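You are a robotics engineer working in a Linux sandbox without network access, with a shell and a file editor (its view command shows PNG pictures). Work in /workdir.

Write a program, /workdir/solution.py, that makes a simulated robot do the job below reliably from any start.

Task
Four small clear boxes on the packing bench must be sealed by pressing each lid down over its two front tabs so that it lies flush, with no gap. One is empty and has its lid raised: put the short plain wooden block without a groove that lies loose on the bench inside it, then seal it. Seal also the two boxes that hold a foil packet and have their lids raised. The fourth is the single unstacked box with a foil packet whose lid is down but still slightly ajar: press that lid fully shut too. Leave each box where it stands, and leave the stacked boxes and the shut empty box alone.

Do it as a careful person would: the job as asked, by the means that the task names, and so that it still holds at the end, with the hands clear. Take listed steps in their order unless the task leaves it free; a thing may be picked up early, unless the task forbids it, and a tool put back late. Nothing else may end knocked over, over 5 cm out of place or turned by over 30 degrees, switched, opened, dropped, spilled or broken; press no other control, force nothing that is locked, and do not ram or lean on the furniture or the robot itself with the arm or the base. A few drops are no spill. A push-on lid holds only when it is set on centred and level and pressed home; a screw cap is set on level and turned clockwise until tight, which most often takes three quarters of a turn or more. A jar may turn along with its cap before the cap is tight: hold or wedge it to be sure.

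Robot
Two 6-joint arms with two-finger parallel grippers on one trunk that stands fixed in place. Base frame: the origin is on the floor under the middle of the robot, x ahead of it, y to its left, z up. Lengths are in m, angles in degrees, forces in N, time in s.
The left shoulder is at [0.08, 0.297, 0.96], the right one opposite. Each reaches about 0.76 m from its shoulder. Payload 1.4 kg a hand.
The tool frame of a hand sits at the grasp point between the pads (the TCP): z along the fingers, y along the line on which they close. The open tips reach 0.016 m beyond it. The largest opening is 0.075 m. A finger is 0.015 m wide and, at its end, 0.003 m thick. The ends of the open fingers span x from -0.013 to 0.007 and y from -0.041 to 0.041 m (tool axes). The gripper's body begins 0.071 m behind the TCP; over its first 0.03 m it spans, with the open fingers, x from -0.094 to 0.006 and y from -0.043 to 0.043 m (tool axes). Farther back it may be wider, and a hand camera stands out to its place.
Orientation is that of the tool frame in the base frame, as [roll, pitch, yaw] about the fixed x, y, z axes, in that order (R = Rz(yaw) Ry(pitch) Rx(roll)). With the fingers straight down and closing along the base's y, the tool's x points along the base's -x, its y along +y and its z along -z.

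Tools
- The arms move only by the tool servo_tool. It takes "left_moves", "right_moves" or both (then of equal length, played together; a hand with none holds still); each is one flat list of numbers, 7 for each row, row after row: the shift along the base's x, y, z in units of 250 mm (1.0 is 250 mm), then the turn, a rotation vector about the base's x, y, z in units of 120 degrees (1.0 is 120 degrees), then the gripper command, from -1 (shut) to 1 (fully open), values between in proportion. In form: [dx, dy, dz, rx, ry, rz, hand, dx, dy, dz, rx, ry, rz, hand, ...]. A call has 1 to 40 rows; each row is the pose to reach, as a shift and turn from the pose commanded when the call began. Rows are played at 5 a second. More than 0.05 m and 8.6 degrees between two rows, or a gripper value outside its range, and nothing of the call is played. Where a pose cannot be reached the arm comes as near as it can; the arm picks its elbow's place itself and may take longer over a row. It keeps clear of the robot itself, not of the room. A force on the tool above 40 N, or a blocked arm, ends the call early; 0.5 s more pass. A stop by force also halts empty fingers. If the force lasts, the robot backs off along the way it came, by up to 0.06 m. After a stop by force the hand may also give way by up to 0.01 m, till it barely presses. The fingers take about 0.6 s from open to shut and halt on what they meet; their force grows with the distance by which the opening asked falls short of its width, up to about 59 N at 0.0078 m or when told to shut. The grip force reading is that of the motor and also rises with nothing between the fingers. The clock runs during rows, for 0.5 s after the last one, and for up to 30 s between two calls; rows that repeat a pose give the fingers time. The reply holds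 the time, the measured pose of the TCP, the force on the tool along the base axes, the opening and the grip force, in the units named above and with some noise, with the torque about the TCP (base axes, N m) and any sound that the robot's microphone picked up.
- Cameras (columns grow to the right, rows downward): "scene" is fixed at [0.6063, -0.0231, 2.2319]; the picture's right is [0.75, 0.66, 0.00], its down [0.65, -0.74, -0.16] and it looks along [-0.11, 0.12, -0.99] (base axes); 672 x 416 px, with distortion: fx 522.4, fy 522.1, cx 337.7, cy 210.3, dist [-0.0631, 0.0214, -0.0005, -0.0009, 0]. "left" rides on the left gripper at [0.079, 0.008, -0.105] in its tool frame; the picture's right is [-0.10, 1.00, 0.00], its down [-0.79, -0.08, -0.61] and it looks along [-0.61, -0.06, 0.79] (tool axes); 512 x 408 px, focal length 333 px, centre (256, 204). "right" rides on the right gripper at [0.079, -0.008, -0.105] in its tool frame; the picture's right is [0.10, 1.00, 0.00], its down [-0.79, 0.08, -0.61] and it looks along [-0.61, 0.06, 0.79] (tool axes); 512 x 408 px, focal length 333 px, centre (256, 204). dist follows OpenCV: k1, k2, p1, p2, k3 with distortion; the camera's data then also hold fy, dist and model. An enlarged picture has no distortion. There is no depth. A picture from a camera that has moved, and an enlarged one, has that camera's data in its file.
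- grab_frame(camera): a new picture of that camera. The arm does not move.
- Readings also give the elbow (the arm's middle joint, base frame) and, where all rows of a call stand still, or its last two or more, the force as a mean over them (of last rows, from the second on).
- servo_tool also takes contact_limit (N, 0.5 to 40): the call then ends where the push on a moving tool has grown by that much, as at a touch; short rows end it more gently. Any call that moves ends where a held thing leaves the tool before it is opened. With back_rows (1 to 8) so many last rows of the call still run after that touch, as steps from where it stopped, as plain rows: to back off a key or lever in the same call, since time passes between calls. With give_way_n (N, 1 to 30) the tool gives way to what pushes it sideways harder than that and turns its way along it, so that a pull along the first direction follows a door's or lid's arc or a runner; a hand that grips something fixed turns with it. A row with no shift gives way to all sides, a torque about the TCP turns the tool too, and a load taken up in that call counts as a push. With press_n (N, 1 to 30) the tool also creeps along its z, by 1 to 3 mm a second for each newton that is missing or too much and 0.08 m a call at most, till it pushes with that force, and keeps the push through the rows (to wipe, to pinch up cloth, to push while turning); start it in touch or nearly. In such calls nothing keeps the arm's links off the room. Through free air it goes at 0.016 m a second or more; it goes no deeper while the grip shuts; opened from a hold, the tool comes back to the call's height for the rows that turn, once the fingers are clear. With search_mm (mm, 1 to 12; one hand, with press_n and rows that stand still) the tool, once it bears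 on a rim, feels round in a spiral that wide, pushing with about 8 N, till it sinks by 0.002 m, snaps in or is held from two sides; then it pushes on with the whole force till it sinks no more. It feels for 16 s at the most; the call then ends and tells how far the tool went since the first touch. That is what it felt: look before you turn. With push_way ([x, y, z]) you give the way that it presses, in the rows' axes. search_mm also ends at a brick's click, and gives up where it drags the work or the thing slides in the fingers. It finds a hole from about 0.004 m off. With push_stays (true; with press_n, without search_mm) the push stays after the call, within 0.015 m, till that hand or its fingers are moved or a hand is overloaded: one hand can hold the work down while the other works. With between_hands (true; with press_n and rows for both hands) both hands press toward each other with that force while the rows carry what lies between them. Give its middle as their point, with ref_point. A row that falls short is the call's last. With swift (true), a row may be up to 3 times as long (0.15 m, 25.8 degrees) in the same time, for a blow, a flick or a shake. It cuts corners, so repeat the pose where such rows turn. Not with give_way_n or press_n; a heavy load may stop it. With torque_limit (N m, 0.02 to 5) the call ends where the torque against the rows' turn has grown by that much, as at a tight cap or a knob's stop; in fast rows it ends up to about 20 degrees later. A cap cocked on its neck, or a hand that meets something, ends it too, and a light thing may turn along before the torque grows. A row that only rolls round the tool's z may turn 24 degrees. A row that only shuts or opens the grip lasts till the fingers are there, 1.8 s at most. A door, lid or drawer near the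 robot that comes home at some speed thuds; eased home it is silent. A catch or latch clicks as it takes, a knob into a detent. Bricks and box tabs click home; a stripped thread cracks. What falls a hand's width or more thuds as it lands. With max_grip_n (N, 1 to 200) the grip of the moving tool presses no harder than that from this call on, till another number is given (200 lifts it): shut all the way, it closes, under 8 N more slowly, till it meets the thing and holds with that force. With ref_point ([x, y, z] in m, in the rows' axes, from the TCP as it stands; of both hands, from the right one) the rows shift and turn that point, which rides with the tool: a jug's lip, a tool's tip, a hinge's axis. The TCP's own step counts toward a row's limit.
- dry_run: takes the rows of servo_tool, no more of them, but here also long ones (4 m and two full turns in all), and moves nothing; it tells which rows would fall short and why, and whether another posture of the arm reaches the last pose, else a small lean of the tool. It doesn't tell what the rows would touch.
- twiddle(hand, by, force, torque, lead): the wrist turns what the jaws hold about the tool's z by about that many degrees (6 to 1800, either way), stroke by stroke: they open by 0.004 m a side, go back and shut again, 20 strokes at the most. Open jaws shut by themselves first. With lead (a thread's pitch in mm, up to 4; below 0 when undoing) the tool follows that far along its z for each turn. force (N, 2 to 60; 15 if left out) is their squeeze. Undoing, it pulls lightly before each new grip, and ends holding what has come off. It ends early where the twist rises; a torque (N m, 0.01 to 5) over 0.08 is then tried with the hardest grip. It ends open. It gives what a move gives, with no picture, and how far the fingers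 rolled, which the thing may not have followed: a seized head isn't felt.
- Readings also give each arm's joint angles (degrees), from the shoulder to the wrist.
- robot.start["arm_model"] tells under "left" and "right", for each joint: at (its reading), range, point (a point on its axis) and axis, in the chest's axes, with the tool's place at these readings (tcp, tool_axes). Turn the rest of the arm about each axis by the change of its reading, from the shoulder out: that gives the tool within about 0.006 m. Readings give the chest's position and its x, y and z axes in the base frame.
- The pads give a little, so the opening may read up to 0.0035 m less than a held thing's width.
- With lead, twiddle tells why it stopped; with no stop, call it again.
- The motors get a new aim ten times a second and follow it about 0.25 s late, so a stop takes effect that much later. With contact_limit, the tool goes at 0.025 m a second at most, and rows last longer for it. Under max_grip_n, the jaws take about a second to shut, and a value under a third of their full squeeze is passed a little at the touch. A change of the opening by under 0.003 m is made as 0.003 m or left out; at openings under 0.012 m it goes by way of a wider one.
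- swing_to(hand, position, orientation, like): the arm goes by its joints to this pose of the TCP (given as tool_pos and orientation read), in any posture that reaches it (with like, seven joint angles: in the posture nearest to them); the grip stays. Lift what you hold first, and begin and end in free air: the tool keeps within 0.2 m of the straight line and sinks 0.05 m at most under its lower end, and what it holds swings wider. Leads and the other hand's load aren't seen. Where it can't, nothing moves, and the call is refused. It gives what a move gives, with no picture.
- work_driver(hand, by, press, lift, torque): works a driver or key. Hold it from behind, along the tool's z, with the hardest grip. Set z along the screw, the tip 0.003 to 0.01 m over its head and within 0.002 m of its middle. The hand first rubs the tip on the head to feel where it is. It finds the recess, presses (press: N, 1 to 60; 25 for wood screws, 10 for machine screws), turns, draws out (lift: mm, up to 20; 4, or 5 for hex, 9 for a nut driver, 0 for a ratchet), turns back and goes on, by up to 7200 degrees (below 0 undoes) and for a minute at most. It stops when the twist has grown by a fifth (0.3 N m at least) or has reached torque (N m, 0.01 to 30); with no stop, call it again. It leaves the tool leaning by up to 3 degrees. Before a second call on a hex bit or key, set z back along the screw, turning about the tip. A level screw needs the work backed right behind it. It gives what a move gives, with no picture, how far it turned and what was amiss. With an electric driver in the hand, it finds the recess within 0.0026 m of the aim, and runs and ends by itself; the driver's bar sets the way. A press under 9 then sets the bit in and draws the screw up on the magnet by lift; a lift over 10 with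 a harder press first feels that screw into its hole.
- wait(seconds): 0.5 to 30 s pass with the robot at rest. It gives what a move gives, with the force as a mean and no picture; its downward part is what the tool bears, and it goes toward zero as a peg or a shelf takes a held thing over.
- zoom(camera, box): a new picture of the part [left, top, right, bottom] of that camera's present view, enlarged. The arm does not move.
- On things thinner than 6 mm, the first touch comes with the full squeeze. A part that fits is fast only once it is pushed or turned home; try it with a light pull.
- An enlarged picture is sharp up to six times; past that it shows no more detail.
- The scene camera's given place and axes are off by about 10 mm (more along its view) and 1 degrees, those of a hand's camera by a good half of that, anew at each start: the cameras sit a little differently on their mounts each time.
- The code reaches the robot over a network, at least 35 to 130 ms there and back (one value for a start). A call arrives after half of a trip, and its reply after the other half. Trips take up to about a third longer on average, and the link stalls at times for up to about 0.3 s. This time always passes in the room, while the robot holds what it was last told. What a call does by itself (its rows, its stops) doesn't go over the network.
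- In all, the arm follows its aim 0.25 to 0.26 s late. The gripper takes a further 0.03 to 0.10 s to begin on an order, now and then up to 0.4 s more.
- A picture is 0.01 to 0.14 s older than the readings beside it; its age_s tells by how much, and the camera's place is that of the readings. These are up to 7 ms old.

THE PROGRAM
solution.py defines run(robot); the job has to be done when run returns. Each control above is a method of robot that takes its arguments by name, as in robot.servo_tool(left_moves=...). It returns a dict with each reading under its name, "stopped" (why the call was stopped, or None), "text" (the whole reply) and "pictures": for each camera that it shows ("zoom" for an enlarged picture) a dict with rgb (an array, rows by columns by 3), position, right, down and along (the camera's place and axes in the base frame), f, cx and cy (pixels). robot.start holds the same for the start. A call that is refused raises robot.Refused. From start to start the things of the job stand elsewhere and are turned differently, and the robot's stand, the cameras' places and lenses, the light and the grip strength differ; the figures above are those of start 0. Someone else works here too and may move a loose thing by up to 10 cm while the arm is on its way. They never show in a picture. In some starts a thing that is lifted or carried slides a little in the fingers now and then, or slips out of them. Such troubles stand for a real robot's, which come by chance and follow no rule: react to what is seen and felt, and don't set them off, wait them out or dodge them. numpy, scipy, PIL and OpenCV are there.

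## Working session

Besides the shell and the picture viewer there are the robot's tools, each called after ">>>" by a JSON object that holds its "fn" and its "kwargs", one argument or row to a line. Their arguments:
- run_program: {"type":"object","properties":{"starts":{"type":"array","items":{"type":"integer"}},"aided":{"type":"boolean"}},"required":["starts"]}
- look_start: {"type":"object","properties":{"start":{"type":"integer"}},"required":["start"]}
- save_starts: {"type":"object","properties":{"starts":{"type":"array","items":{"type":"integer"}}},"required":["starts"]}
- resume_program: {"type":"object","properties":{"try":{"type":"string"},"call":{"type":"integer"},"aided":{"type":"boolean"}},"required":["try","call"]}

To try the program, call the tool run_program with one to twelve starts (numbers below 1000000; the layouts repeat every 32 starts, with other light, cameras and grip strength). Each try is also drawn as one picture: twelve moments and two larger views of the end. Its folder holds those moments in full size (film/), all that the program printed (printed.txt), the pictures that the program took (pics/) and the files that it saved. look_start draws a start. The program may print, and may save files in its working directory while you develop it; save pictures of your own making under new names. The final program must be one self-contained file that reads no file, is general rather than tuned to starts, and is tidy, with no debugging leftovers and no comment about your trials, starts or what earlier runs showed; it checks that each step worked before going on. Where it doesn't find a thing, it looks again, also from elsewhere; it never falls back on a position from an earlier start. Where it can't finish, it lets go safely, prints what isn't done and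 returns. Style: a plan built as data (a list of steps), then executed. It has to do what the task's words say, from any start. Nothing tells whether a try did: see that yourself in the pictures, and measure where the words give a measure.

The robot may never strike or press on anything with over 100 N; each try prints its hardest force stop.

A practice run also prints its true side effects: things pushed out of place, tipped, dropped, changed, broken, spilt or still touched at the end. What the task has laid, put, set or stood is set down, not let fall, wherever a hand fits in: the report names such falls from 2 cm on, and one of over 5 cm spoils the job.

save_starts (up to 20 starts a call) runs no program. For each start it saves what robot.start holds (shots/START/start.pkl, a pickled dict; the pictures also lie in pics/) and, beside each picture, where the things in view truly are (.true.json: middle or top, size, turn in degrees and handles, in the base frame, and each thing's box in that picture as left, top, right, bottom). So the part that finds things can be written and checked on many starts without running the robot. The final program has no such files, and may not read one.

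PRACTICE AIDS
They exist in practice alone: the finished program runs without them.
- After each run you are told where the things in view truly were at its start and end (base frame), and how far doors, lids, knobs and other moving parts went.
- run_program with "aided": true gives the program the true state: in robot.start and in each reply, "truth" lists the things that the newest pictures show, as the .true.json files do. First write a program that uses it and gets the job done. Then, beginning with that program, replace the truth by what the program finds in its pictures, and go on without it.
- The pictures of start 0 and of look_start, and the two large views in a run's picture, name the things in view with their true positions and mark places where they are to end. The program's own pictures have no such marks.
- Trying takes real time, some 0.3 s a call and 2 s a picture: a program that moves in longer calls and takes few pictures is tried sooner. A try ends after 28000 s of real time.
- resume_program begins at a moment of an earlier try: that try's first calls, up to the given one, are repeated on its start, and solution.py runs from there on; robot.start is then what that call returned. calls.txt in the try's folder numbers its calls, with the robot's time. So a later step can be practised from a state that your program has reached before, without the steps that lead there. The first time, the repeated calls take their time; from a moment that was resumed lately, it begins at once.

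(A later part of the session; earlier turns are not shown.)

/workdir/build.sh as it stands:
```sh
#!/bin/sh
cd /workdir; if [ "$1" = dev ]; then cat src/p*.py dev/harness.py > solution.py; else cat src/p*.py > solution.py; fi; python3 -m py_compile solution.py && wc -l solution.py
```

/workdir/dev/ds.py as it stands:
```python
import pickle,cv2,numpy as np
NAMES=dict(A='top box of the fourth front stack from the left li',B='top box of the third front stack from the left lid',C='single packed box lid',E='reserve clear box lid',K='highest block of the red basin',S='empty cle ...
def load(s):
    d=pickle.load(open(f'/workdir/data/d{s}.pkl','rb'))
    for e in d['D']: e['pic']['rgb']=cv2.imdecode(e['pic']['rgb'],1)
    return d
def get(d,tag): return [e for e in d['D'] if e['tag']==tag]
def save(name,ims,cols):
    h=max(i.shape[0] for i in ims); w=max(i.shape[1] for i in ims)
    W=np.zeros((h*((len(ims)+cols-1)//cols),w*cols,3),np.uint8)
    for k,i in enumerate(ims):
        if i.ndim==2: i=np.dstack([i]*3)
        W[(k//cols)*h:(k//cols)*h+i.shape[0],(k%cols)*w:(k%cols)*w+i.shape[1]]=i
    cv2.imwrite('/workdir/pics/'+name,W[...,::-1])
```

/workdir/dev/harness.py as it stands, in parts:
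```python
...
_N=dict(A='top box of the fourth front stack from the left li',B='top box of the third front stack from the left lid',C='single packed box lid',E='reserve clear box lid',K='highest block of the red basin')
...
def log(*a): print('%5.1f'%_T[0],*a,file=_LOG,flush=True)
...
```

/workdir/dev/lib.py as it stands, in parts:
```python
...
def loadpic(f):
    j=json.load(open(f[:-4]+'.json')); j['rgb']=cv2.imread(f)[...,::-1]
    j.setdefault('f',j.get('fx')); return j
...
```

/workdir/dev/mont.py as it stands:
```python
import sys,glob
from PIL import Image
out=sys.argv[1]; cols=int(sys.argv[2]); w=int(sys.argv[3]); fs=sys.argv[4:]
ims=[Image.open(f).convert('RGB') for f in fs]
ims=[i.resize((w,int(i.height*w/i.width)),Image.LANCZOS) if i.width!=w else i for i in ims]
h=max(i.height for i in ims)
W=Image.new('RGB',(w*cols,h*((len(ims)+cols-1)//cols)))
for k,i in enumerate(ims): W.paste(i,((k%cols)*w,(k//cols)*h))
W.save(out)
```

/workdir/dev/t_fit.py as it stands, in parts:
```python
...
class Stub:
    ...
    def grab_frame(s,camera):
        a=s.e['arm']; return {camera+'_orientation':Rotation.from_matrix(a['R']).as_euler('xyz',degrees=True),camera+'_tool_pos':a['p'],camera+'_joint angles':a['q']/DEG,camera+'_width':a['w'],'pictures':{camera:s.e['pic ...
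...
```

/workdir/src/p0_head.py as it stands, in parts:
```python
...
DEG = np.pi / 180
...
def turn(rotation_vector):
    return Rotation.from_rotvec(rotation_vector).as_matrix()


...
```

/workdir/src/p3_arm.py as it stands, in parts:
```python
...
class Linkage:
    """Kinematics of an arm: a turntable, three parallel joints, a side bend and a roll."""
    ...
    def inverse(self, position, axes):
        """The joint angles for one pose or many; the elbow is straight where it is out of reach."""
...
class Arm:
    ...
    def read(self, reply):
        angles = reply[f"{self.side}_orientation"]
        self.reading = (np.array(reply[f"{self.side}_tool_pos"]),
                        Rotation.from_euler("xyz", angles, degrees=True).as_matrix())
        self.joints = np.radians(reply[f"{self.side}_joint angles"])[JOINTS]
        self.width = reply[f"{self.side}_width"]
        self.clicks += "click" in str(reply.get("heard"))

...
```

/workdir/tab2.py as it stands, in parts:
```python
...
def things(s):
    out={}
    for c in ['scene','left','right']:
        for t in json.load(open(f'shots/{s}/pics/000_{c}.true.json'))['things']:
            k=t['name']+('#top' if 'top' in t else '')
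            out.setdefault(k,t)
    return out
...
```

View /tmp/a.png

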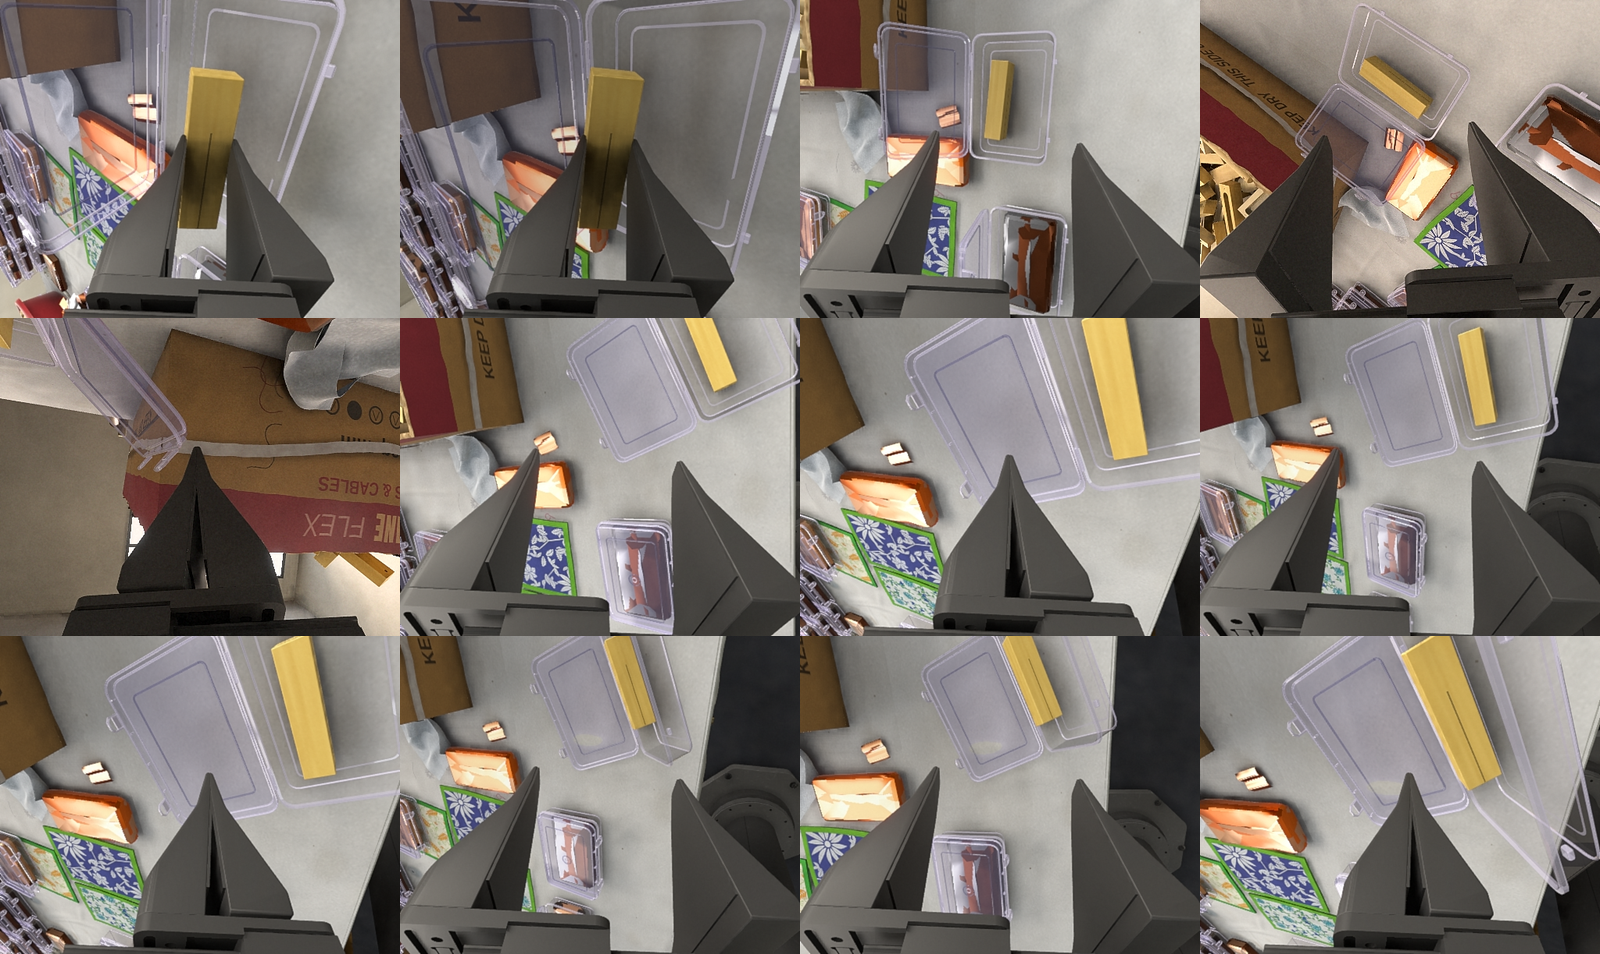

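```bash
cd /workdir && cat > dev/peek.py <<'E'
import numpy as np, cv2
def run(robot):
    s=robot.start
    for k in s:
        if any(w in k for w in ('tool_pos','orientation','joint','_force','width','heard','stopped')): print(k,s[k])
    p=robot.grab_frame(camera='scene')['pictures']['scene']
    side=min(('left','right'),key=lambda h:s[h+'_tool_pos'][2])
    q=(np.array(s[side+'_tool_pos'])-p['position'])@np.column_stack([p['right'],p['down'],p['along']])
    u,v=p['cx']+p['f']*q[0]/q[2],p['cy']+p['f']*q[1]/q[2]
    z=robot.zoom(camera='scene',box=[int(u-100),int(v-62),int(u+100),int(v+62)])['pictures']['zoom']['rgb']
    h=robot.grab_frame(camera=side)['pictures'][side]['rgb']
    cv2.imwrite('peek.png',np.hstack([np.array(z,np.uint8)[:400],np.array(h,np.uint8)[:400]])[...,::-1])
E
cp dev/peek.py solution.py; cat dev/t_plan.py; cat dev/harness.py
```

```text
import sys,time,os; sys.path.insert(0,'/workdir/dev'); sys.path.insert(0,'/workdir'); os.chdir('/workdir')
from lib import *
from tab2 import things
from t_fit import Stub
def world(s):
    d=dict(TT=things(s)); B={}
    for k in 'EABC': x=true_x(d,k); B[k]=Box(x[:3],x[5],x[6])
    t=d['TT'][NAMES['K']]; return B,Block(np.array(t['centre']),turn(UP*t['yaw']*DEG))
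def sol(B,k): return [x for j,b in B.items() if j!=k for x in b.body()+b.cover()]
def tl(c): return np.arccos(-c.axes[2,2].clip(-1,1))/DEG
def plan(s,shift=None,yaw=0):
    r=Stub(s); arms=[Arm(r,k) for k in ('left','right')]; B,K=world(s); t=time.time(); E=B['E']
    if shift is not None: K=Block(K.middle+shift,turn(UP*yaw)@K.axes)
    a,g=min(((a,choose_grasp(a,K,E,sol(B,'E'))) for a in arms),key=lambda x:x[1].cost)
    if g.cost>=IMPOSSIBLE: return '%2d IMPOSSIBLE'%s,arms,B
    a.joints=a.solve(g.position,g.axes); a.reading=a.pose(); l=choose_laying(a,E,g.detail,sol(B,'E'))
    rt=choose_route(a,E,g.detail,g.pose(),l.pose(),sol(B,'E')); P,R=map(np.array,zip(*rt)); lids=sol(B,'E')+E.cover()
    lift=rt[0][0][2]-carrying(g.detail,*rt[0])[0][2]; loc=K.axes.T@g.axes[:,2]; al=(g.position+g.axes@TIP-K.middle)@K.axes[:,0]
    o='%2d %s gr c%.1f p%.0f l%.0f a%.0f g%.0f | rt n%d lift%.0f ah%.0f g%.0f m%.0f turn%.0f | lay c%.1f t%.0f g%.0f'%(s,a.side[0],g.cost,np.arcsin(g.detail.axes[2,0])/DEG,abs(np.arcsin(loc[1]))/DEG,abs(al)*1000,1000*clearance(g.position,g.axes,hand_balls(AROUND_BLOCK),[x for b in B.values() for x in b.body()]),len(rt),lift*1000,1000*np.linalg.norm((rt[-1][0]-l.position)[:2]),1000*a.room(P,R,hand_balls(.025),lids).min(),a.margin(P,R).min()/DEG,apart(g.pose(),l.pose())[1]/DEG,l.cost,tl(l),1000*a.room(l.position,l.axes,hand_balls(OFF_BLOCK),sol(B,'E')+E.walls()+E.cover()))
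    S=dict(deck=[],Ew=E.walls(),El=E.cover(),Bb=B['B'].body(),Bl=B['B'].cover()); W=lambda p,R,op,no='':min((k for k in S if k!=no),key=lambda k:np.min(a.room(p,R,hand_balls(op),S[k])))
    o+=' '+' '.join([W(g.position,g.axes,AROUND_BLOCK),W(P,R,.025,'Ew'),W(l.position,l.axes,OFF_BLOCK)])
    return o,arms,B
if __name__=='__main__':
  for s in range(32):
    o,arms,B=plan(s)
    for k in 'EABC'*(len(sys.argv)>1):
        o+=' |'+k
        if k!='C':
            a,c=min(((a,choose_sweep(a,B[k],sol(B,k))) for a in arms),key=lambda x:x[1].cost); o+=' %s c%.0f t%.0f'%(a.side[0],c.cost,tl(c)); B[k].lid=3.8*DEG
        a,c=min(((a,choose_press(a,B[k],.074,sol(B,k))) for a in arms),key=lambda x:x[1].cost); o+=' p%s%.0f'%(a.side[0],tl(c))
    print(o,flush=True)

# ======== DEV HARNESS
import pickle, time, traceback
np.set_printoptions(precision=3,suppress=True,linewidth=250)
_N=dict(A='top box of the fourth front stack from the left li',B='top box of the third front stack from the left lid',C='single packed box lid',E='reserve clear box lid',K='highest block of the red basin')
_STOP=0; _C=[]; _TT={}; _D=[]; _LOG=open('log.txt','w'); _S={}; _T=[0]
def log(*a): print('%5.1f'%_T[0],*a,file=_LOG,flush=True)
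def mm(v): return np.round(np.asarray(v)*1000).astype(int)
def dg(v): return np.round(np.asarray(v)/DEG,1)
def tx(k):
    t=_TT.get(_N[k])
    if not t: return None
    back=np.cross(unit(t['axis']),UP); return np.r_[np.array(t['pivot'])-.052*back,0,0,bearing(back),np.radians(t['now'])]
def nm(box):
    c=[k for k in 'ABCE' if tx(k) is not None and np.linalg.norm((tx(k)[:3]-box.middle)[:2])<.1]; return c[0] if c else '?'
class _R:
    def __init__(s,r): s.r=r; s.start=r.start; s.Refused=r.Refused; s.keep(r.start)
    def keep(s,o):
        _T[0]=o.get('t',_T[0]); _S['last']=o
        for t in o.get('truth',[]):
            k=t['name']+('#top' if 'top' in t else ''); old=_TT.get(k); f='pivot' if 'pivot' in t else 'centre'
            if k in _N.values():
                ref=_S.setdefault('ref'+k,t[f]); _S.setdefault('first'+k,t)
                if np.linalg.norm(np.array(ref)-t[f])>.0025: log('   MOVED',[a for a in _N if _N[a]==k][0],mm(np.array(t[f])-ref),'z',t[f][2]); _S['ref'+k]=t[f]
            if old and 'now' in t and k in _N.values() and abs(t['now']-old['now'])>.6: log('   LID',[a for a in _N if _N[a]==k][0],old['now'],'->',t['now'])
            _TT[k]=t
        if o.get('heard') or o.get('stopped'): log('   HEARD',o.get('heard'),'STOP',o.get('stopped'))
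    def __getattr__(s,n):
        def f(**kw):
            t0=time.time(); o=getattr(s.r,n)(**kw); s.keep(o)
            _C.append((n,kw,{k:v for k,v in o.items() if k not in('pictures','truth')},time.time()-t0))
            ex=[l for l in o.get('text','').split('\n') if l.strip() and 'joints allow' not in l and not l.startswith(('t:','left_','right_','chest','heard','stops so','stopped in'))]
            if ex and n=='servo_tool': log('   TEXT',' | '.join(ex)[:400])
            if _STOP and o.get('t',0)>_STOP: raise KeyboardInterrupt
            return o
        return f
def _pic(v): return dict(rgb=cv2.imencode('.png',v.rgb)[1],position=v.position,right=v.axes[:,0],down=v.axes[:,1],along=v.axes[:,2],f=v.focal,cx=v.centre[0]+.5,cy=v.centre[1]+.5)
def _wrap(owner,name,after):
    f=owner[name] if isinstance(owner,dict) else getattr(owner,name)
    def g(*a,**k):
        o=f(*a,**k); after(o,*a,**k); return o
    if isinstance(owner,dict): owner[name]=g
    else: setattr(owner,name,staticmethod(g) if isinstance(owner.__dict__[name],staticmethod) else g)
def _fit(o,view,box,doubt):
    k=nm(box); _D.append(dict(tag='look'+k,pic=_pic(view),box=dict(vars(box)),doubt=doubt,x=o[1].copy(),sc=o[0],true=None if k=='?' else tx(k)))
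    fb=Box(o[1][:3],o[1][5],0); rg=ring(.036,.06,.009)
    log('fit',k,'tint %.3f'%np.median(view.sample(view.tint,fb.points(rg))),'%.2f'%o[0],'d',mm(o[1][:3]-box.middle),dg(o[1][3:6]-[0,0,box.yaw]),'lid',dg(o[1][6]),'dist %.2f'%np.linalg.norm(view.position-box.middle),'dep %.0f'%(np.arcsin(unit(view.position-box.middle)[2])/DEG))
_wrap(globals(),'fit_box',_fit)
def _ins(o,job,arm,box,*a,**kw):
    k=nm(box); log('  insp',arm.side,'err',None if k=='?' else (mm(box.middle-tx(k)[:3]),float(dg(wrap(box.yaw-tx(k)[5]))),float(dg(tx(k)[6]))),'dq',dg(arm.errors[:6]),mm(arm.errors[6:]),'mount',mm(arm.camera.shift))
_wrap(Job,'inspect',_ins)
def _fb(o,view):
    t=_TT.get(_N['K']); _D.append(dict(tag='top' if view.rgb.shape[1]>1000 else 'blocks',pic=_pic(view),true=t,TT=dict(_TT)))
    log('blocks',[(mm(b.middle-(t['centre'] if t else 0)).tolist(),float(dg(wrap(bearing(b.axes[:,0])-(t['yaw']*DEG if t else 0),np.pi))),round(float(b.misfit)*1000,1)) for b in o])
_wrap(globals(),'find_blocks',_fb)
_wrap(globals(),'find_boxes',lambda o,v:[log('box',nm(b),b.middle,dg(wrap(b.yaw)),dg(b.lid),'%.2f'%b.score,b.foil,'%.2f'%crowding(v,b)) for b in o[:7]])
_wrap(Job,'sight_held',lambda o,arm,view,held:log('held',mm(o.middle),'change',mm(o.middle-held.middle),dg(turn_of(o.axes@held.axes.T)),'misfit %.1f'%(o.misfit*1000),'w',arm.width))
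_wrap(Arm,'edge_to',lambda o,a,p,R:log('  edge',a.side,p,'off',mm(a.pose()[0]-p),dg(turn_of(a.pose()[1]@R.T)),'tilt %.0f'%(np.arccos(min(1,-R[2,2]))/DEG),'lag',dg(a.ordered-a.joints),'F',_S['last'].get(a.side+'_force')))
def _fol(o,a,w,speed=.2,*x,**k):
    if speed==.235: log('  push tip',mm(a.tip()),'q',dg(a.joints),'lag',dg(a.ordered-a.joints),'F',_S['last'].get(a.side+'_force'),[float(dg(tx(k)[6])) for k in 'EBAC' if tx(k) is not None])
_wrap(Arm,'follow',_fol)
_wrap(globals(),'shift_of_box',lambda o,view,box:log('shift',None if o is None else mm(o@box.axes)) or _D.append(dict(tag='close'+nm(box),pic=_pic(view),box=dict(vars(box)),true=tx(nm(box)) if nm(box)!='?' else None)))
_wrap(globals(),'refit_block',lambda o,view,b,*a:(_D.append(dict(tag='refit',pic=_pic(view),block=dict(vars(b)),args=a)),log('refit',o and (mm(o.middle-b.middle),round(o.misfit*1000,2)))))
_run=run; _print=print
def run(robot):
    t=time.time(); c=time.process_time()
    def pr(*a,**k):
        if 'file' in k: return _print(*a,**k)
        log('>>',*a)
        if a[0]!='done:': _print(*a)
    globals()['print']=pr
    try: _run(_R(robot))
    except BaseException: _print(traceback.format_exc()[-700:])
    _print('END',{k:(float(dg(tx(k)[6])),int(1000*np.linalg.norm(np.array(_TT[_N[k]]['pivot'])-_S['first'+_N[k]]['pivot']))) for k in 'EBAC' if tx(k) is not None})
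    pickle.dump(dict(D=_D,TT=_TT,C=_C),open('data.pkl','wb')); _print('real %.0f cpu %.0f'%(time.time()-t,time.process_time()-c))
```

>>> {"fn": "resume_program", "kwargs": {
  "try": "031_start500064",
  "call": 49
}}

```text
start 500064: the program ran to its end; ended at 94 s after 3 calls; force stops 0; side effects: spare box was pushed out of place; spare box lid is still touched; picture: runs/032_start500064/film.png
truly, at the start (base frame, m): highest block of the red basin middle [0.498, -0.137, 0.771], turned -40.0 degrees; reserve clear box top [0.676, -0.028, 0.763], turned -41.0 degrees; reserve clear box lid middle [0.711, 0.013, 0.841], turned to 85.0 degrees (shut 0.0, open 175.0); top box of the fourth front stack from the left li middle [0.368, 0.288, 0.841], turned to 80.0 degrees (shut 0.0, open 175.0); top box of the third front stack from the left lid middle [0.521, 0.13, 0.841], turned to 80.0 degrees (shut 0.0, open 175.0); single packed box lid middle [0.749, 0.452, 0.801], turned to 3.8 degrees (shut 0.0, open 175.0); boxed foil packet middle [0.338, 0.253, 0.775], turned -41.0 degrees; top box of the fourth front stack from the left middle [0.334, 0.249, 0.773], turned -41.0 degrees; long foil scrap middle [0.324, 0.368, 0.761], its own corners [[0.295, 0.376, 0.76], [0.34, 0.343, 0.76], [0.353, 0.361, 0.76], [0.309, 0.394, 0.76]], 100% lying open; empty clear box lid middle [0.405, 0.439, 0.794], turned to 0.0 degrees (shut 0.0, open 175.0); empty clear box middle [0.405, 0.439, 0.774], turned -132.0 degrees; used foil sheet middle [0.22, 0.481, 0.777], its own corners [[0.145, 0.472, 0.771], [0.248, 0.406, 0.763], [0.288, 0.485, 0.785], [0.198, 0.56, 0.79]], 100% lying open; used foil sheet middle [0.335, 0.548, 0.821], its own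 corners [[0.311, 0.505, 0.824], [0.371, 0.543, 0.828], [0.364, 0.599, 0.83], [0.291, 0.546, 0.822]], 100% lying open; crumpled foil wad middle [0.315, 0.511, 0.774], turned 14.0 degrees; teal flowered mat middle [0.513, 0.355, 0.762], its own corners [[0.396, 0.335, 0.762], [0.496, 0.238, 0.762], [0.628, 0.375, 0.762], [0.528, 0.471, 0.762]], 100% lying open; used foil sheet middle [0.344, 0.538, 0.788], its own corners [[0.255, 0.477, 0.792], [0.413, 0.504, 0.77], [0.448, 0.601, 0.789], [0.264, 0.572, 0.801]], 100% lying open
truly, at the end (base frame, m): highest block of the red basin middle [0.628, -0.164, 0.776], turned -24.0 degrees; reserve clear box top [0.625, -0.179, 0.763], turned -22.0 degrees; reserve clear box lid middle [0.663, -0.082, 0.8], turned to 158.8 degrees (shut 0.0, open 175.0); top box of the fourth front stack from the left li middle [0.368, 0.288, 0.841], turned to 80.0 degrees (shut 0.0, open 175.0); top box of the third front stack from the left lid middle [0.489, 0.092, 0.797], turned to 3.8 degrees (shut 0.0, open 175.0); single packed box lid middle [0.749, 0.452, 0.801], turned to 3.8 degrees (shut 0.0, open 175.0); square foil scrap middle [0.719, 0.065, 0.763], its own corners [[0.714, 0.086, 0.76], [0.699, 0.056, 0.76], [0.725, 0.044, 0.764], [0.739, 0.074, 0.765]], 100% lying open; loose foil packet middle [0.693, 0.134, 0.771], turned 51.0 degrees; boxed foil packet middle [0.488, 0.09, 0.775], turned -41.0 degrees; top box of the third front stack from the left middle [0.488, 0.091, 0.773], turned -41.0 degrees; reserve clear box middle [0.624, -0.181, 0.773], turned -22.0 degrees; grooved block middle [0.854, 0.115, 0.869], turned 47.0 degrees; half-round grooved block middle [0.867, 0.087, 0.9], turned -154.0 degrees; blue flowered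 mat middle [0.626, 0.256, 0.762], its own corners [[0.509, 0.24, 0.762], [0.613, 0.14, 0.762], [0.742, 0.272, 0.762], [0.637, 0.372, 0.762]], 100% lying open; half-round grooved block middle [0.888, 0.065, 0.882], turned -165.0 degrees; white rag middle [0.809, 0.195, 0.769], its own corners [[0.747, 0.264, 0.762], [0.877, 0.229, 0.761], [0.839, 0.205, 0.773], [0.759, 0.194, 0.762]], 53% lying open
truly, parts that move: reserve clear box lid turns from 0 (shut) to 175 (open) degrees: 85 at the start, 85 to 158.8 on the way, 158.8 at the end; top box of the fourth front stack from the left li turns from 0 (shut) to 175 (open) degrees: 80 at the start, 80 to 80 on the way, 80 at the end; top box of the third front stack from the left lid turns from 0 (shut) to 175 (open) degrees: 80 at the start, 3.8 to 80 on the way, 3.8 at the end; single packed box lid turns from 0 (shut) to 175 (open) degrees: 3.8 at the start, 3.8 to 3.8 on the way, 3.8 at the end; empty clear box lid turns from 0 (shut) to 175 (open) degrees: 0 at the start, 0 to 0 on the way, 0 at the end
stopped None
left_tool_pos [0.6201, -0.0174, 0.841]
left_orientation [-158.2, 48.7, -179.7]
left_force [0.6, 0.6, 2.4]
left_width 0.0
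left_grip_force 44.9
left_joint angles [28.4, 56.9, 0.0, 66.1, 4.8, 90.6, 18.5]
right_tool_pos [0.0778, -0.5494, 1.0598]
right_orientation [-179.9, 19.8, 93.9]
right_force [1.2, -2.5, 2.0]
right_width 0.0749
right_grip_force 0.0
right_joint angles [-85.8, -10.7, 0.0, 95.6, 75.2, 90.3, 0.3]
left joints allow a turn about the tool's z of [140.0, -100.0]
```

```bash
cd /workdir && ./build.sh && ls runs/032_start500064
```

```text
1403 solution.py
calls.txt
film
film.png
peek.png
pics
printed.txt
solution.py
```

View /workdir/runs/032_start500064/peek.png

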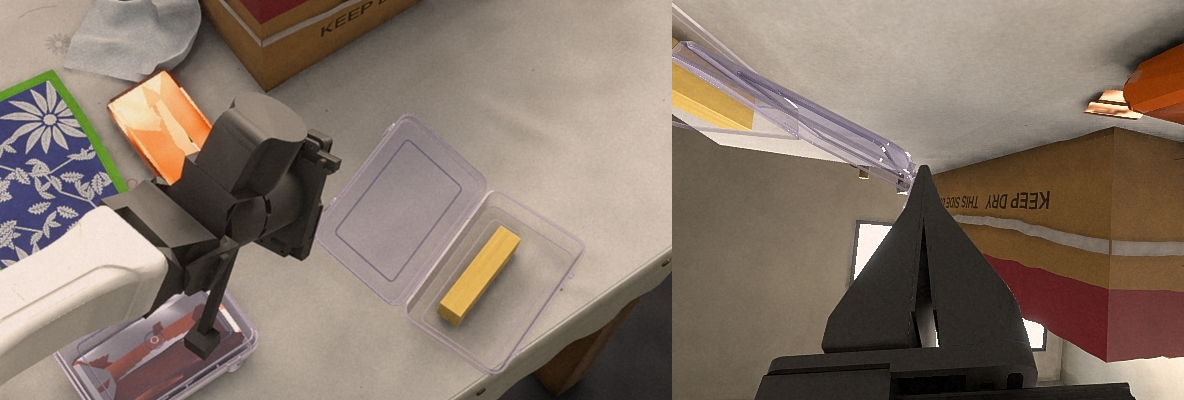

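```bash
cd /workdir && cp dev/peek.py solution.py
```

```text
(no output)
```

>>> {"fn": "resume_program", "kwargs": {
  "try": "031_start500064",
  "call": 48
}}

```text
start 500064: the program ran to its end; ended at 86 s after 3 calls; force stops 0; side effects: none; picture: runs/033_start500064/film.png
truly, at the start (base frame, m): highest block of the red basin middle [0.498, -0.137, 0.771], turned -40.0 degrees; reserve clear box top [0.676, -0.028, 0.763], turned -41.0 degrees; reserve clear box lid middle [0.711, 0.013, 0.841], turned to 85.0 degrees (shut 0.0, open 175.0); top box of the fourth front stack from the left li middle [0.368, 0.288, 0.841], turned to 80.0 degrees (shut 0.0, open 175.0); top box of the third front stack from the left lid middle [0.521, 0.13, 0.841], turned to 80.0 degrees (shut 0.0, open 175.0); single packed box lid middle [0.749, 0.452, 0.801], turned to 3.8 degrees (shut 0.0, open 175.0); boxed foil packet middle [0.338, 0.253, 0.775], turned -41.0 degrees; top box of the fourth front stack from the left middle [0.334, 0.249, 0.773], turned -41.0 degrees; long foil scrap middle [0.324, 0.368, 0.761], its own corners [[0.295, 0.376, 0.76], [0.34, 0.343, 0.76], [0.353, 0.361, 0.76], [0.309, 0.394, 0.76]], 100% lying open; empty clear box lid middle [0.405, 0.439, 0.794], turned to 0.0 degrees (shut 0.0, open 175.0); empty clear box middle [0.405, 0.439, 0.774], turned -132.0 degrees; used foil sheet middle [0.22, 0.481, 0.777], its own corners [[0.145, 0.472, 0.771], [0.248, 0.406, 0.763], [0.288, 0.485, 0.785], [0.198, 0.56, 0.79]], 100% lying open; used foil sheet middle [0.335, 0.548, 0.821], its own corners [[0.311, 0.505, 0.824], [0.371, 0.543, 0.828], [0.364, 0.599, 0.83], [0.291, 0.546, 0.822]], 100% lying open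; crumpled foil wad middle [0.315, 0.511, 0.774], turned 14.0 degrees; teal flowered mat middle [0.513, 0.355, 0.762], its own corners [[0.396, 0.335, 0.762], [0.496, 0.238, 0.762], [0.628, 0.375, 0.762], [0.528, 0.471, 0.762]], 100% lying open; used foil sheet middle [0.344, 0.538, 0.788], its own corners [[0.255, 0.477, 0.792], [0.413, 0.504, 0.77], [0.448, 0.601, 0.789], [0.264, 0.572, 0.801]], 100% lying open
truly, at the end (base frame, m): highest block of the red basin middle [0.673, -0.023, 0.776], turned -46.0 degrees; reserve clear box top [0.663, -0.036, 0.763], turned -42.0 degrees; reserve clear box lid middle [0.733, 0.04, 0.804], turned to 154.4 degrees (shut 0.0, open 175.0); top box of the fourth front stack from the left li middle [0.368, 0.288, 0.841], turned to 80.0 degrees (shut 0.0, open 175.0); top box of the third front stack from the left lid middle [0.521, 0.13, 0.841], turned to 80.0 degrees (shut 0.0, open 175.0); single packed box lid middle [0.749, 0.452, 0.801], turned to 3.8 degrees (shut 0.0, open 175.0); loose foil packet middle [0.693, 0.134, 0.771], turned 51.0 degrees; square foil scrap middle [0.719, 0.065, 0.763], its own corners [[0.714, 0.086, 0.76], [0.699, 0.056, 0.76], [0.725, 0.044, 0.764], [0.739, 0.074, 0.765]], 100% lying open; white rag middle [0.809, 0.195, 0.769], its own corners [[0.747, 0.264, 0.762], [0.877, 0.229, 0.761], [0.839, 0.205, 0.773], [0.759, 0.194, 0.762]], 53% lying open; grooved block middle [0.854, 0.115, 0.869], turned 47.0 degrees; half-round grooved block middle [0.867, 0.087, 0.9], turned -154.0 degrees; grooved block middle [0.875, 0.117, 0.895], turned 26.0 degrees; blue flowered mat middle [0.626, 0.256, 0.762], its own corners [[0.509, 0.24, 0.762], [0.613, 0.14, 0.762], [0.742, 0.272, 0.762],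 [0.637, 0.372, 0.762]], 100% lying open; reserve clear box middle [0.662, -0.038, 0.773], turned -42.0 degrees; half-round grooved block middle [0.888, 0.065, 0.882], turned -165.0 degrees; strapped block bundle middle [0.902, 0.07, 0.802], turned -41.0 degrees
truly, parts that move: reserve clear box lid turns from 0 (shut) to 175 (open) degrees: 85 at the start, 85 to 154.4 on the way, 154.4 at the end; top box of the fourth front stack from the left li turns from 0 (shut) to 175 (open) degrees: 80 at the start, 80 to 80 on the way, 80 at the end; top box of the third front stack from the left lid turns from 0 (shut) to 175 (open) degrees: 80 at the start, 80 to 80 on the way, 80 at the end; single packed box lid turns from 0 (shut) to 175 (open) degrees: 3.8 at the start, 3.8 to 3.8 on the way, 3.8 at the end; empty clear box lid turns from 0 (shut) to 175 (open) degrees: 0 at the start, 0 to 0 on the way, 0 at the end
stopped None
left_tool_pos [0.7307, 0.1154, 0.8339]
left_orientation [-157.8, 51.3, -179.5]
left_force [2.5, -0.7, 0.9]
left_width 0.0
left_grip_force 44.9
left_joint angles [12.0, 78.5, 0.0, 26.2, 21.7, 77.7, 7.9]
right_tool_pos [0.0778, -0.5494, 1.0598]
right_orientation [-179.9, 19.8, 93.9]
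right_force [1.2, -2.6, 2.0]
right_width 0.0749
right_grip_force 0.0
right_joint angles [-85.8, -10.7, 0.0, 95.6, 75.2, 90.3, 0.3]
left joints allow a turn about the tool's z of [120.0, -110.0]
```

```bash
cd /workdir && ./build.sh; cp runs/033_start500064/peek.png /tmp/p.png
```

```text
1403 solution.py
```

View /tmp/p.png

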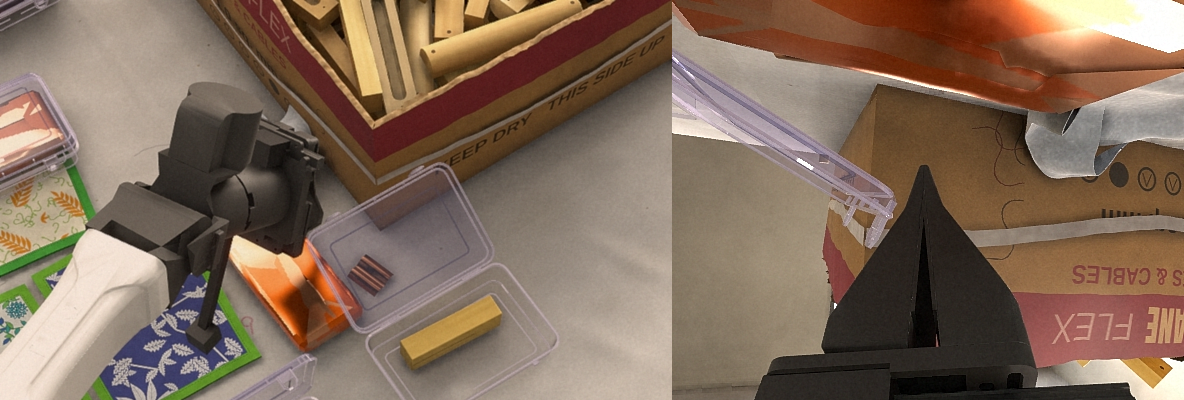

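```bash
cd /workdir && cat dev/t_fit.py | head -30; cat > dev/replay.py <<'E'
# pseudo-replay: recorded pictures of a clean run through the current src + harness log.  usage: replay.py RUN [max hand pictures]
import sys,os,glob,pickle,json
run_=sys.argv[1]; most=int(sys.argv[2]) if len(sys.argv)>2 else 99
s_=int(run_.split('start')[1].split('_')[0])
exec(open('/workdir/dev/lib.py').read())
from tab2 import things
os.chdir('/tmp')
exec(open('/workdir/dev/harness.py').read())
P=f'/workdir/runs/{run_}/pics/'
class Fake:
    class Refused(Exception): pass
    def __init__(s):
        f=f'/workdir/shots/{s_}/start.pkl'
        s.start=pickle.load(open(f if os.path.exists(f) else f'/workdir/shots/{s_%32}/start.pkl','rb'))
        s.start['pictures']={k:loadpic(P+f'000_{k}.png') for k in('scene','left','right')}
        s.F=[f for f in sorted(glob.glob(P+'*.png')) if '/000_' not in f]; s.n=0; s.state={k:v for k,v in s.start.items() if k!='pictures'}; s.state.update(stopped=None,text='')
        s.L={k:Linkage(s.start['arm_model'][k],s.start['chest position']) for k in('left','right')}
        s.cmd={k:(np.array(s.start[k+'_tool_pos']),Rotation.from_euler('xyz',s.start[k+'_orientation'],degrees=True).as_matrix()) for k in s.L}
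        s.start['truth']=[dict(t,name=k) for k,t in things(s_%32).items() if k in _N.values()]
    def pic(s,k):
        f=s.F.pop(0); s.n+=k!='zoom'
        if k not in f[-10:] or s.n>most: raise KeyboardInterrupt(f)
        if k!='zoom': log('PIC',f[len(P):])
        return dict(pictures={k:loadpic(f)})
    def zoom(s,**k): return s.pic('zoom')
    def grab_frame(s,camera): return s.pic(camera)
    def servo_tool(s,**kw):
        (k,m),=[(k[:-6],v) for k,v in kw.items() if k.endswith('_moves')]; r=np.array(m[-7:]); p,R=s.cmd[k]
        s.cmd[k]=p,R=p+r[:3]*.25,turn(r[3:6]*120*DEG)@R
        s.state.update({k+'_tool_pos':p,k+'_orientation':Rotation.from_matrix(R).as_euler('xyz',degrees=True),k+'_joint angles':np.insert(s.L[k].inverse(p,R)/DEG,2,0),k+'_width':max((r[6]+1)*.0375,.023)})
        return dict(s.state)
run(Fake())
E
python dev/replay.py 031_start500064 10 2>&1 | tail -3; grep -v " box \| edge " /tmp/log.txt | cut -c1-220
```

```text
import sys,time; sys.path.insert(0,'/workdir/dev')
from lib import *
class Stub:
    def __init__(s,n): s.start=pickle.load(open(f'/workdir/shots/{n%32}/start.pkl','rb'))
    def grab_frame(s,camera):
        a=s.e['arm']; return {camera+'_orientation':Rotation.from_matrix(a['R']).as_euler('xyz',degrees=True),camera+'_tool_pos':a['p'],camera+'_joint angles':a['q']/DEG,camera+'_width':a['w'],'pictures':{camera:s.e['pic']}}
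def mkarm(r,e):
    side=e['arm']['side']; a=Arm(r,side); a.camera=HandCamera(e['pic'],e['arm']['p'],e['arm']['R']); return a
NOISE=np.r_[.008,.008,.004,np.array([.7,.7,1])*DEG]
if __name__=='__main__':
  ims=[]
  for s in map(int,sys.argv[1:]):
    d=load(s); r=Stub(s); rng=np.random.default_rng(s); off=np.r_[rng.normal(size=2)*.012,0]; arms={}
    for e in d['D']:
        k=e['tag'][-1]
        if not e['tag'].startswith('look') or k=='K': continue
        r.e=e; x0=true_x(d,k); o=''
        for fresh in (1,0):
            arm=mkarm(r,e)
            if not fresh: arm=arms.setdefault(arm.side,arm)
            t=time.time(); v=arm.look(); b=Box(np.r_[x0[:2],.787]+off,x0[5],x0[6],foil=k!='E')
            sc,x=fit_box(v,b,[b.lid],arm.uncertainty(b.middle,NOISE))
            dis=x[:6]-np.r_[b.middle,0,0,b.yaw]; ex=arm.learn(x[:3],dis,NOISE)
            o+=' | %.2f %s %s lid %.0f'%(sc,np.round(dis[:3]*1000),np.round(dis[3:]/DEG,1),x[6]/DEG)+(' mount %s'%np.round(arm.camera.shift*1000,1) if fresh else ' dq %s'%np.round(arm.errors[:6]/DEG,1))
        print(s,k,'%.1fs'%(time.time()-t),o)
        if k=='C': ims.append(draw(v,x,sc=3)[:720,400:1150])
  save('m0.png',ims,3)
    for t in json.load(open(f'shots/{s}/pics/000_{c}.true.json'))['things']:
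                       ~~~~^^^^^^^^^^^^^^^^^^^^^^^^^^^^^^^^^^^^^
FileNotFoundError: [Errno 2] No such file or directory: 'shots/0/pics/000_scene.true.json'
```

```bash
cd /workdir && sed -i "s#^os.chdir('/tmp')#TH=things(s_%32); os.chdir('/tmp')#; s#for k,t in things(s_%32).items()#for k,t in TH.items()#" dev/replay.py && python dev/replay.py 031_start500064 10 2>&1 | tail -3; grep -v " box \| edge " /tmp/log.txt | cut -c7-220
```

```text
END {'E': (85.0, 0), 'B': (80.0, 0), 'A': (80.0, 0), 'C': (3.8, 0)}
real 17 cpu 17
blocks [([-8, 13, 0], 0.2, 0.1)]
>> done: look over the bench
PIC 015_right.png
fit E tint -0.002 0.44 d [  9 -16   2] [ 0.3  0.2 -1.2] lid 84.4 dist 0.33 dep 66
  insp right err (array([-5, 14,  1]), -0.2, 85.0) dq [ 0.6  0.1 -0.1 -0.2 -0.1 -0.6] [-6  6 -1] mount [ 1 -4  3]
blocks []
PIC 019_right.png
blocks [([-5, 9, 1], -0.3, 0.4)]
PIC 021_right.png
blocks [([-5, 1, 10], -1.9, 1.8)]
PIC 027_right.png
refit (array([ 2, -1, 14]), np.float64(0.22))
PIC 031_right.png
refit (array([-1, -5, 20]), np.float64(0.26))
held [ 7  4 -9] change [  6   4 -20] [0.  5.1 0. ] misfit 0.3 w 0.023
PIC 034_right.png
refit (array([ 0,  1, -1]), np.float64(0.24))
held [ 6  5 -7] change [-1  0  2] [ 0.  -0.4  0. ] misfit 0.2 w 0.023
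PIC 036_right.png
shift [-11  -6   0]
refit (array([0, 0, 0]), np.float64(0.2))
held [ 6  5 -7] change [0 0 0] [-0.  -0.1  0. ] misfit 0.2 w 0.023
PIC 046_right.png
fit E tint -0.003 0.42 d [-9  1 24] [ 0.2 -0.  -0.9] lid 136.4 dist 0.35 dep 71
  insp right err (array([-13,   3,  25]), -0.8, 85.0) dq [ 0.6  0.1 -0.1 -0.2 -0.2 -1. ] [-2  5 -1] mount [ 17   1 -22]
blocks [([179, 130, 6], -5.6, 0.9)]
>> done: put the block into the empty box
PIC 052_left.png
fit E tint -0.005 0.36 d [ 18  -5 -13] [-3.  -1.   3.4] lid 139.0 dist 0.30 dep 59
  insp left err (array([-10,   2,   0]), -0.3, 85.0) dq [ 0.9  0.2  1.   1.1  0.7 -2.8] [-1  4  3] mount [-2  0  1]
PIC 057_left.png
shift [-2 -6  0]
```

```bash
cd /workdir && python dev/replay.py 031_start500028 9 2>&1 | tail -1; grep -v " box \| edge " /tmp/log.txt | cut -c7-220; echo; for f in runs/02[0-4]*/log.txt runs/01[67]*/log.txt; do echo -n "${f:5:16} "; grep insp $f | sed 's/.*insp \(.\).*mount/\1/; s/  */ /g' | tr '\n' ' '; echo; done; cd runs/031_start500064/pics; python /workdir/dev/mont.py /tmp/a.png 4 400 015_right.png 019_right.png 021_right.png 027_right.png
```

```text
real 18 cpu 18
blocks [([-21, -1, 2], 0.1, 0.6)]
>> done: look over the bench
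PIC 014_right.png
fit E tint -0.002 0.42 d [15  4  1] [0.1 0.7 1.7] lid 84.3 dist 0.29 dep 68
  insp right err (array([-12,  -2,   0]), 0.8, 85.0) dq [-0.5 -0.  -0.2 -0.3  0.3  1. ] [-16  -1  -1] mount [-3  1  2]
blocks []
PIC 018_right.png
blocks [([-15, 1, 1], 0.6, 0.1)]
PIC 022_right.png
blocks [([-15, 3, -1], 0.2, 0.0)]
PIC 027_right.png
refit (array([-2,  2,  0]), np.float64(0.05))
PIC 031_right.png
refit (array([-2,  0, -7]), np.float64(0.29))
held [ 0  0 18] change [1 0 7] [ 0.  -0.1 -0. ] misfit 0.3 w 0.023
PIC 034_right.png
refit (array([ 1,  1, -1]), np.float64(0.14))
held [-1 -1 20] change [0 0 1] [-0.  -0.6 -0. ] misfit 0.1 w 0.023
PIC 036_right.png
shift [3 1 0]
refit (array([0, 0, 0]), np.float64(0.16))
held [ 0 -1 20] change [0 0 0] [0.  0.3 0. ] misfit 0.2 w 0.023
PIC 047_right.png
fit E tint -0.010 0.44 d [-3 -1 -1] [-0.   0.6 -0.4] lid 84.4 dist 0.29 dep 67
  insp right err (array([-10,  -2,   0]), 0.5, 85.0) dq [-0.4 -0.1 -0.3 -0.5  0.4  0.9] [-17  -1  -1] mount [-3  1  3]
blocks [([148, -129, 0], -8.9, 0.1)]
>> done: put the block into the empty box
PIC 052_right.png
shift [ 3 -2  0]

020_start150/log r [-7 1 5] r [-7 1 5] r [-7 1 5] r [-7 1 5] r [-7 1 5] l [ 0 1 -7] l [ 0 1 -7] l [ 0 1 -7] 
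020_start40/log. r [ 2 -1 0] r [ 2 -1 0] r [ 2 -1 0] r [ 2 -1 0] r [ 2 -1 0] r [ 2 -1 0] l [ 7 -1 -14] l [ 7 -1 -14] l [ 7 -1 -15] 
020_start49/log. r [1 1 0] r [1 1 0] r [1 1 0] r [1 1 0] r [1 1 0] l [ 1 2 -7] l [ 1 2 -7] l [ 1 2 -7] 
020_start56/log. l [-7 -3 1] l [-7 -4 2] r [ 8 3 -11] r [ 8 3 -11] r [ 8 3 -12] r [ 8 3 -11] l [-7 -4 2] l [-7 -4 2] l [-7 -4 1] 
020_start60/log. r [-3 2 6] r [-3 2 5] r [-3 2 5] r [-3 2 5] r [-3 2 5] l [-5 4 7] l [-4 4 7] l [-4 4 7] 
020_start89/log. r [-2 -4 6] r [-2 -4 6] r [-2 -4 6] r [-2 -4 6] r [-2 -4 6] l [ 7 2 -3] l [ 7 2 -4] l [ 7 2 -4] 
021_start1281/lo r [-8 8 1] r [-8 8 1] l [-5 -4 -3] l [-5 -4 -3] l [-5 -4 -2] l [-5 -4 -2] l [-5 -4 -2] l [-5 -4 -2] l [-5 -4 -2] 
021_start12813/l r [ 5 -3 -11] r [ 5 -3 -10] r [ 5 -3 -10] r [ 5 -3 -11] r [ 5 -3 -11] l [-2 3 8] l [-2 3 8] l [-2 3 8] 
021_start2562/lo r [ 6 1 -10] r [ 6 1 -10] l [ 5 -5 0] r [ 6 1 -10] l [ 5 -5 0] l [ 5 -5 0] l [ 5 -5 0] l [ 5 -5 0] l [ 5 -5 0] 
021_start320020/ r [-1 -4 5] r [-1 -4 5] r [-1 -4 5] l [-1 1 2] l [-1 1 3] l [-2 1 3] l [-1 1 2] l [-1 1 2] l [-1 1 2] l [-2 1 2] 
021_start64015/l r [ 4 2 -2] r [ 4 2 -2] l [-12 -10 11] r [ 4 2 -2] l [-11 -10 11] l [-11 -10 11] l [-11 -10 11] l [-11 -10 11] l [-11 -10 11] 
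021_start7687/lo r [-5 2 0] r [-5 2 0] r [-5 2 0] r [-5 2 0] r [-5 2 0] l [ 2 -6 3] l [ 2 -6 3] l [ 2 -6 3] l [ 2 -6 3] 
022_start36/log. r [5 4 3] r [5 5 3] r [5 5 2] r [5 5 2] r [5 5 2] r [5 5 2] l [-2 6 8] l [-2 6 8] l [-2 6 8] 
022_start37/log. r [ 6 -7 -2] r [ 6 -7 -3] r [ 6 -7 -3] r [ 6 -7 -3] r [ 6 -7 -3] l [ 4 -3 -8] l [ 4 -3 -8] l [ 4 -3 -8] 
022_start42/log. r [ 3 -2 -1] r [ 3 -2 -1] r [ 3 -2 -1] r [ 3 -2 -1] r [ 3 -2 -1] l [ 2 -5 -3] l [ 2 -5 -3] l [ 2 -5 -3] 
022_start43/log. r [-8 0 8] r [-8 0 8] r [-8 0 8] r [-8 0 8] l [ 3 -10 0] l [ 3 -10 1] l [ 3 -10 1] l [ 3 -10 1] l [ 3 -10 1] l [ 3 -10 1] l [ 3 -10 1] l [ 3 -10 1] l [ 3 -10 1] l [ 3 -10 1] l [ 3 -10 1] l [ 3 -10 1] l [ 3 -10 1] l [ 3 -10 1] 
022_start55/log. r [-9 -6 5] r [-8 -6 5] r [-8 -6 5] r [-8 -6 5] l [-5 2 7] l [-5 2 7] l [-5 2 7] l [-5 2 7] l [-5 2 7] l [-5 2 7] l [-5 2 7] l [-5 2 7] 
022_start78/log. r [ 3 -1 -2] r [ 3 -1 -1] r [ 3 -1 -1] r [ 3 -1 -1] l [-3 6 4] l [-2 6 4] l [-2 6 4] l [-2 6 4] l [-2 6 4] 
023_start38/log. r [ 5 2 -3] r [ 5 2 -3] l [ 1 -3 -1] l [ 1 -3 0] r [ 5 2 -4] r [ 5 2 -4] r [ 5 2 -4] l [ 1 -3 0] l [ 1 -3 0] l [ 1 -3 0] 
023_start43/log. r [-8 0 8] r [-8 0 8] r [-8 0 8] r [-8 0 8] l [ 3 -10 -1] l [ 3 -10 0] l [ 3 -10 -1] l [ 3 -10 -1] l [ 3 -10 1] 
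023_start48/log. r [ 1 5 -6] r [ 1 5 -6] r [ 1 5 -5] l [11 1 -4] l [11 1 -4] l [11 1 -4] l [11 1 -4] l [11 1 -4] 
023_start50/log. r [ 6 -4 -1] r [ 6 -4 -1] r [ 6 -4 -1] r [ 6 -4 -1] r [ 6 -4 -1] r [ 6 -4 -1] l [-2 -1 9] l [-2 -1 9] l [-2 -1 9] 
024_start36/log. r [5 4 3] r [5 5 3] r [5 5 3] l [-2 6 8] r [5 5 3] r [5 5 3] r [5 5 3] l [-1 6 7] l [-1 6 8] l [-1 6 8] 
024_start38/log. r [ 5 2 -3] r [ 5 2 -3] r [ 5 2 -4] r [ 5 2 -4] r [ 5 2 -4] r [ 5 2 -4] l [ 1 -3 0] l [ 1 -3 0] l [ 1 -3 0] 
024_start42/log. r [ 3 -2 -1] r [ 3 -2 -1] r [ 3 -2 -1] r [ 3 -2 -1] r [ 3 -2 -1] r [ 3 -2 -1] r [ 3 -2 -1] l [ 2 -5 -3] l [ 2 -5 -3] l [ 2 -5 -3] 
024_start50/log. r [ 6 -4 -1] r [ 6 -4 -1] r [ 6 -4 -1] r [ 6 -4 -1] r [ 6 -4 -1] r [ 6 -4 -1] l [-2 -1 8] l [-2 -1 9] l [-2 -1 9] 
016_start12/log. r [-6 5 7] r [-6 4 7] r [-6 5 7] r [-6 5 7] r [-6 5 7] l [-3 -2 3] l [-3 -2 3] 
016_start31/log. r [ 2 -1 -1] r [2 0 1] r [2 0 1] r [ 2 -1 1] r [ 2 -1 1] r [ 2 -1 1] l [-4 2 4] r [ 2 -1 1] 
016_start67/log. r [ 2 0 -3] r [ 2 0 -2] r [ 2 0 -2] l [ 1 0 -4] l [ 1 0 -4] l [ 1 0 -5] l [ 1 0 -5] l [ 1 0 -5] 
016_start86/log. r [-2 0 8] r [-2 0 8] r [-2 0 8] r [-2 0 8] r [-2 0 9] l [ 0 -2 -1] l [ 0 -2 -1] l [ 0 -2 -1] 
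017_start118/log r [-10 4 8] r [-10 4 8] r [-10 4 8] r [-10 4 8] r [-10 4 8] l [-3 -6 4] l [-3 -6 4] l [-3 -6 4] 
017_start32/log. r [ 0 -1 -5] r [ 0 -1 -3] l [-4 -1 1] l [-4 -1 1] r [-1 -1 -3] l [-4 -1 1] l [-4 -1 1] l [-4 -1 1] l [-4 -1 1] l [-4 -1 1] 
017_start53/log. r [ 3 1 -5] r [ 3 1 -5] r [ 3 1 -5] r [ 3 1 -5] r [ 3 1 -5] r [ 3 1 -5] r [ 3 1 -5] r [ 3 1 -5] 
017_start57/log. r [-3 4 8] r [-3 4 9] r [-3 4 9] r [-3 4 9] r [-3 4 9] r [-3 4 9] l [ 4 5 -7] l [ 4 5 -7] l [ 4 5 -7] 
017_start62/log. r [-2 4 -8] r [-2 4 -7] l [-1 2 8] r [-2 4 -8] l [-1 2 7] l [-1 2 7] l [-1 2 7] l [-1 2 7] l [-1 2 7] 
017_start63/log. r [-3 6 -1] r [-3 6 -1] r [-3 6 -1] r [-3 6 -1] r [-3 6 -1] r [-3 6 -1] l [ 7 -2 -10] r [-3 6 -1] 
```

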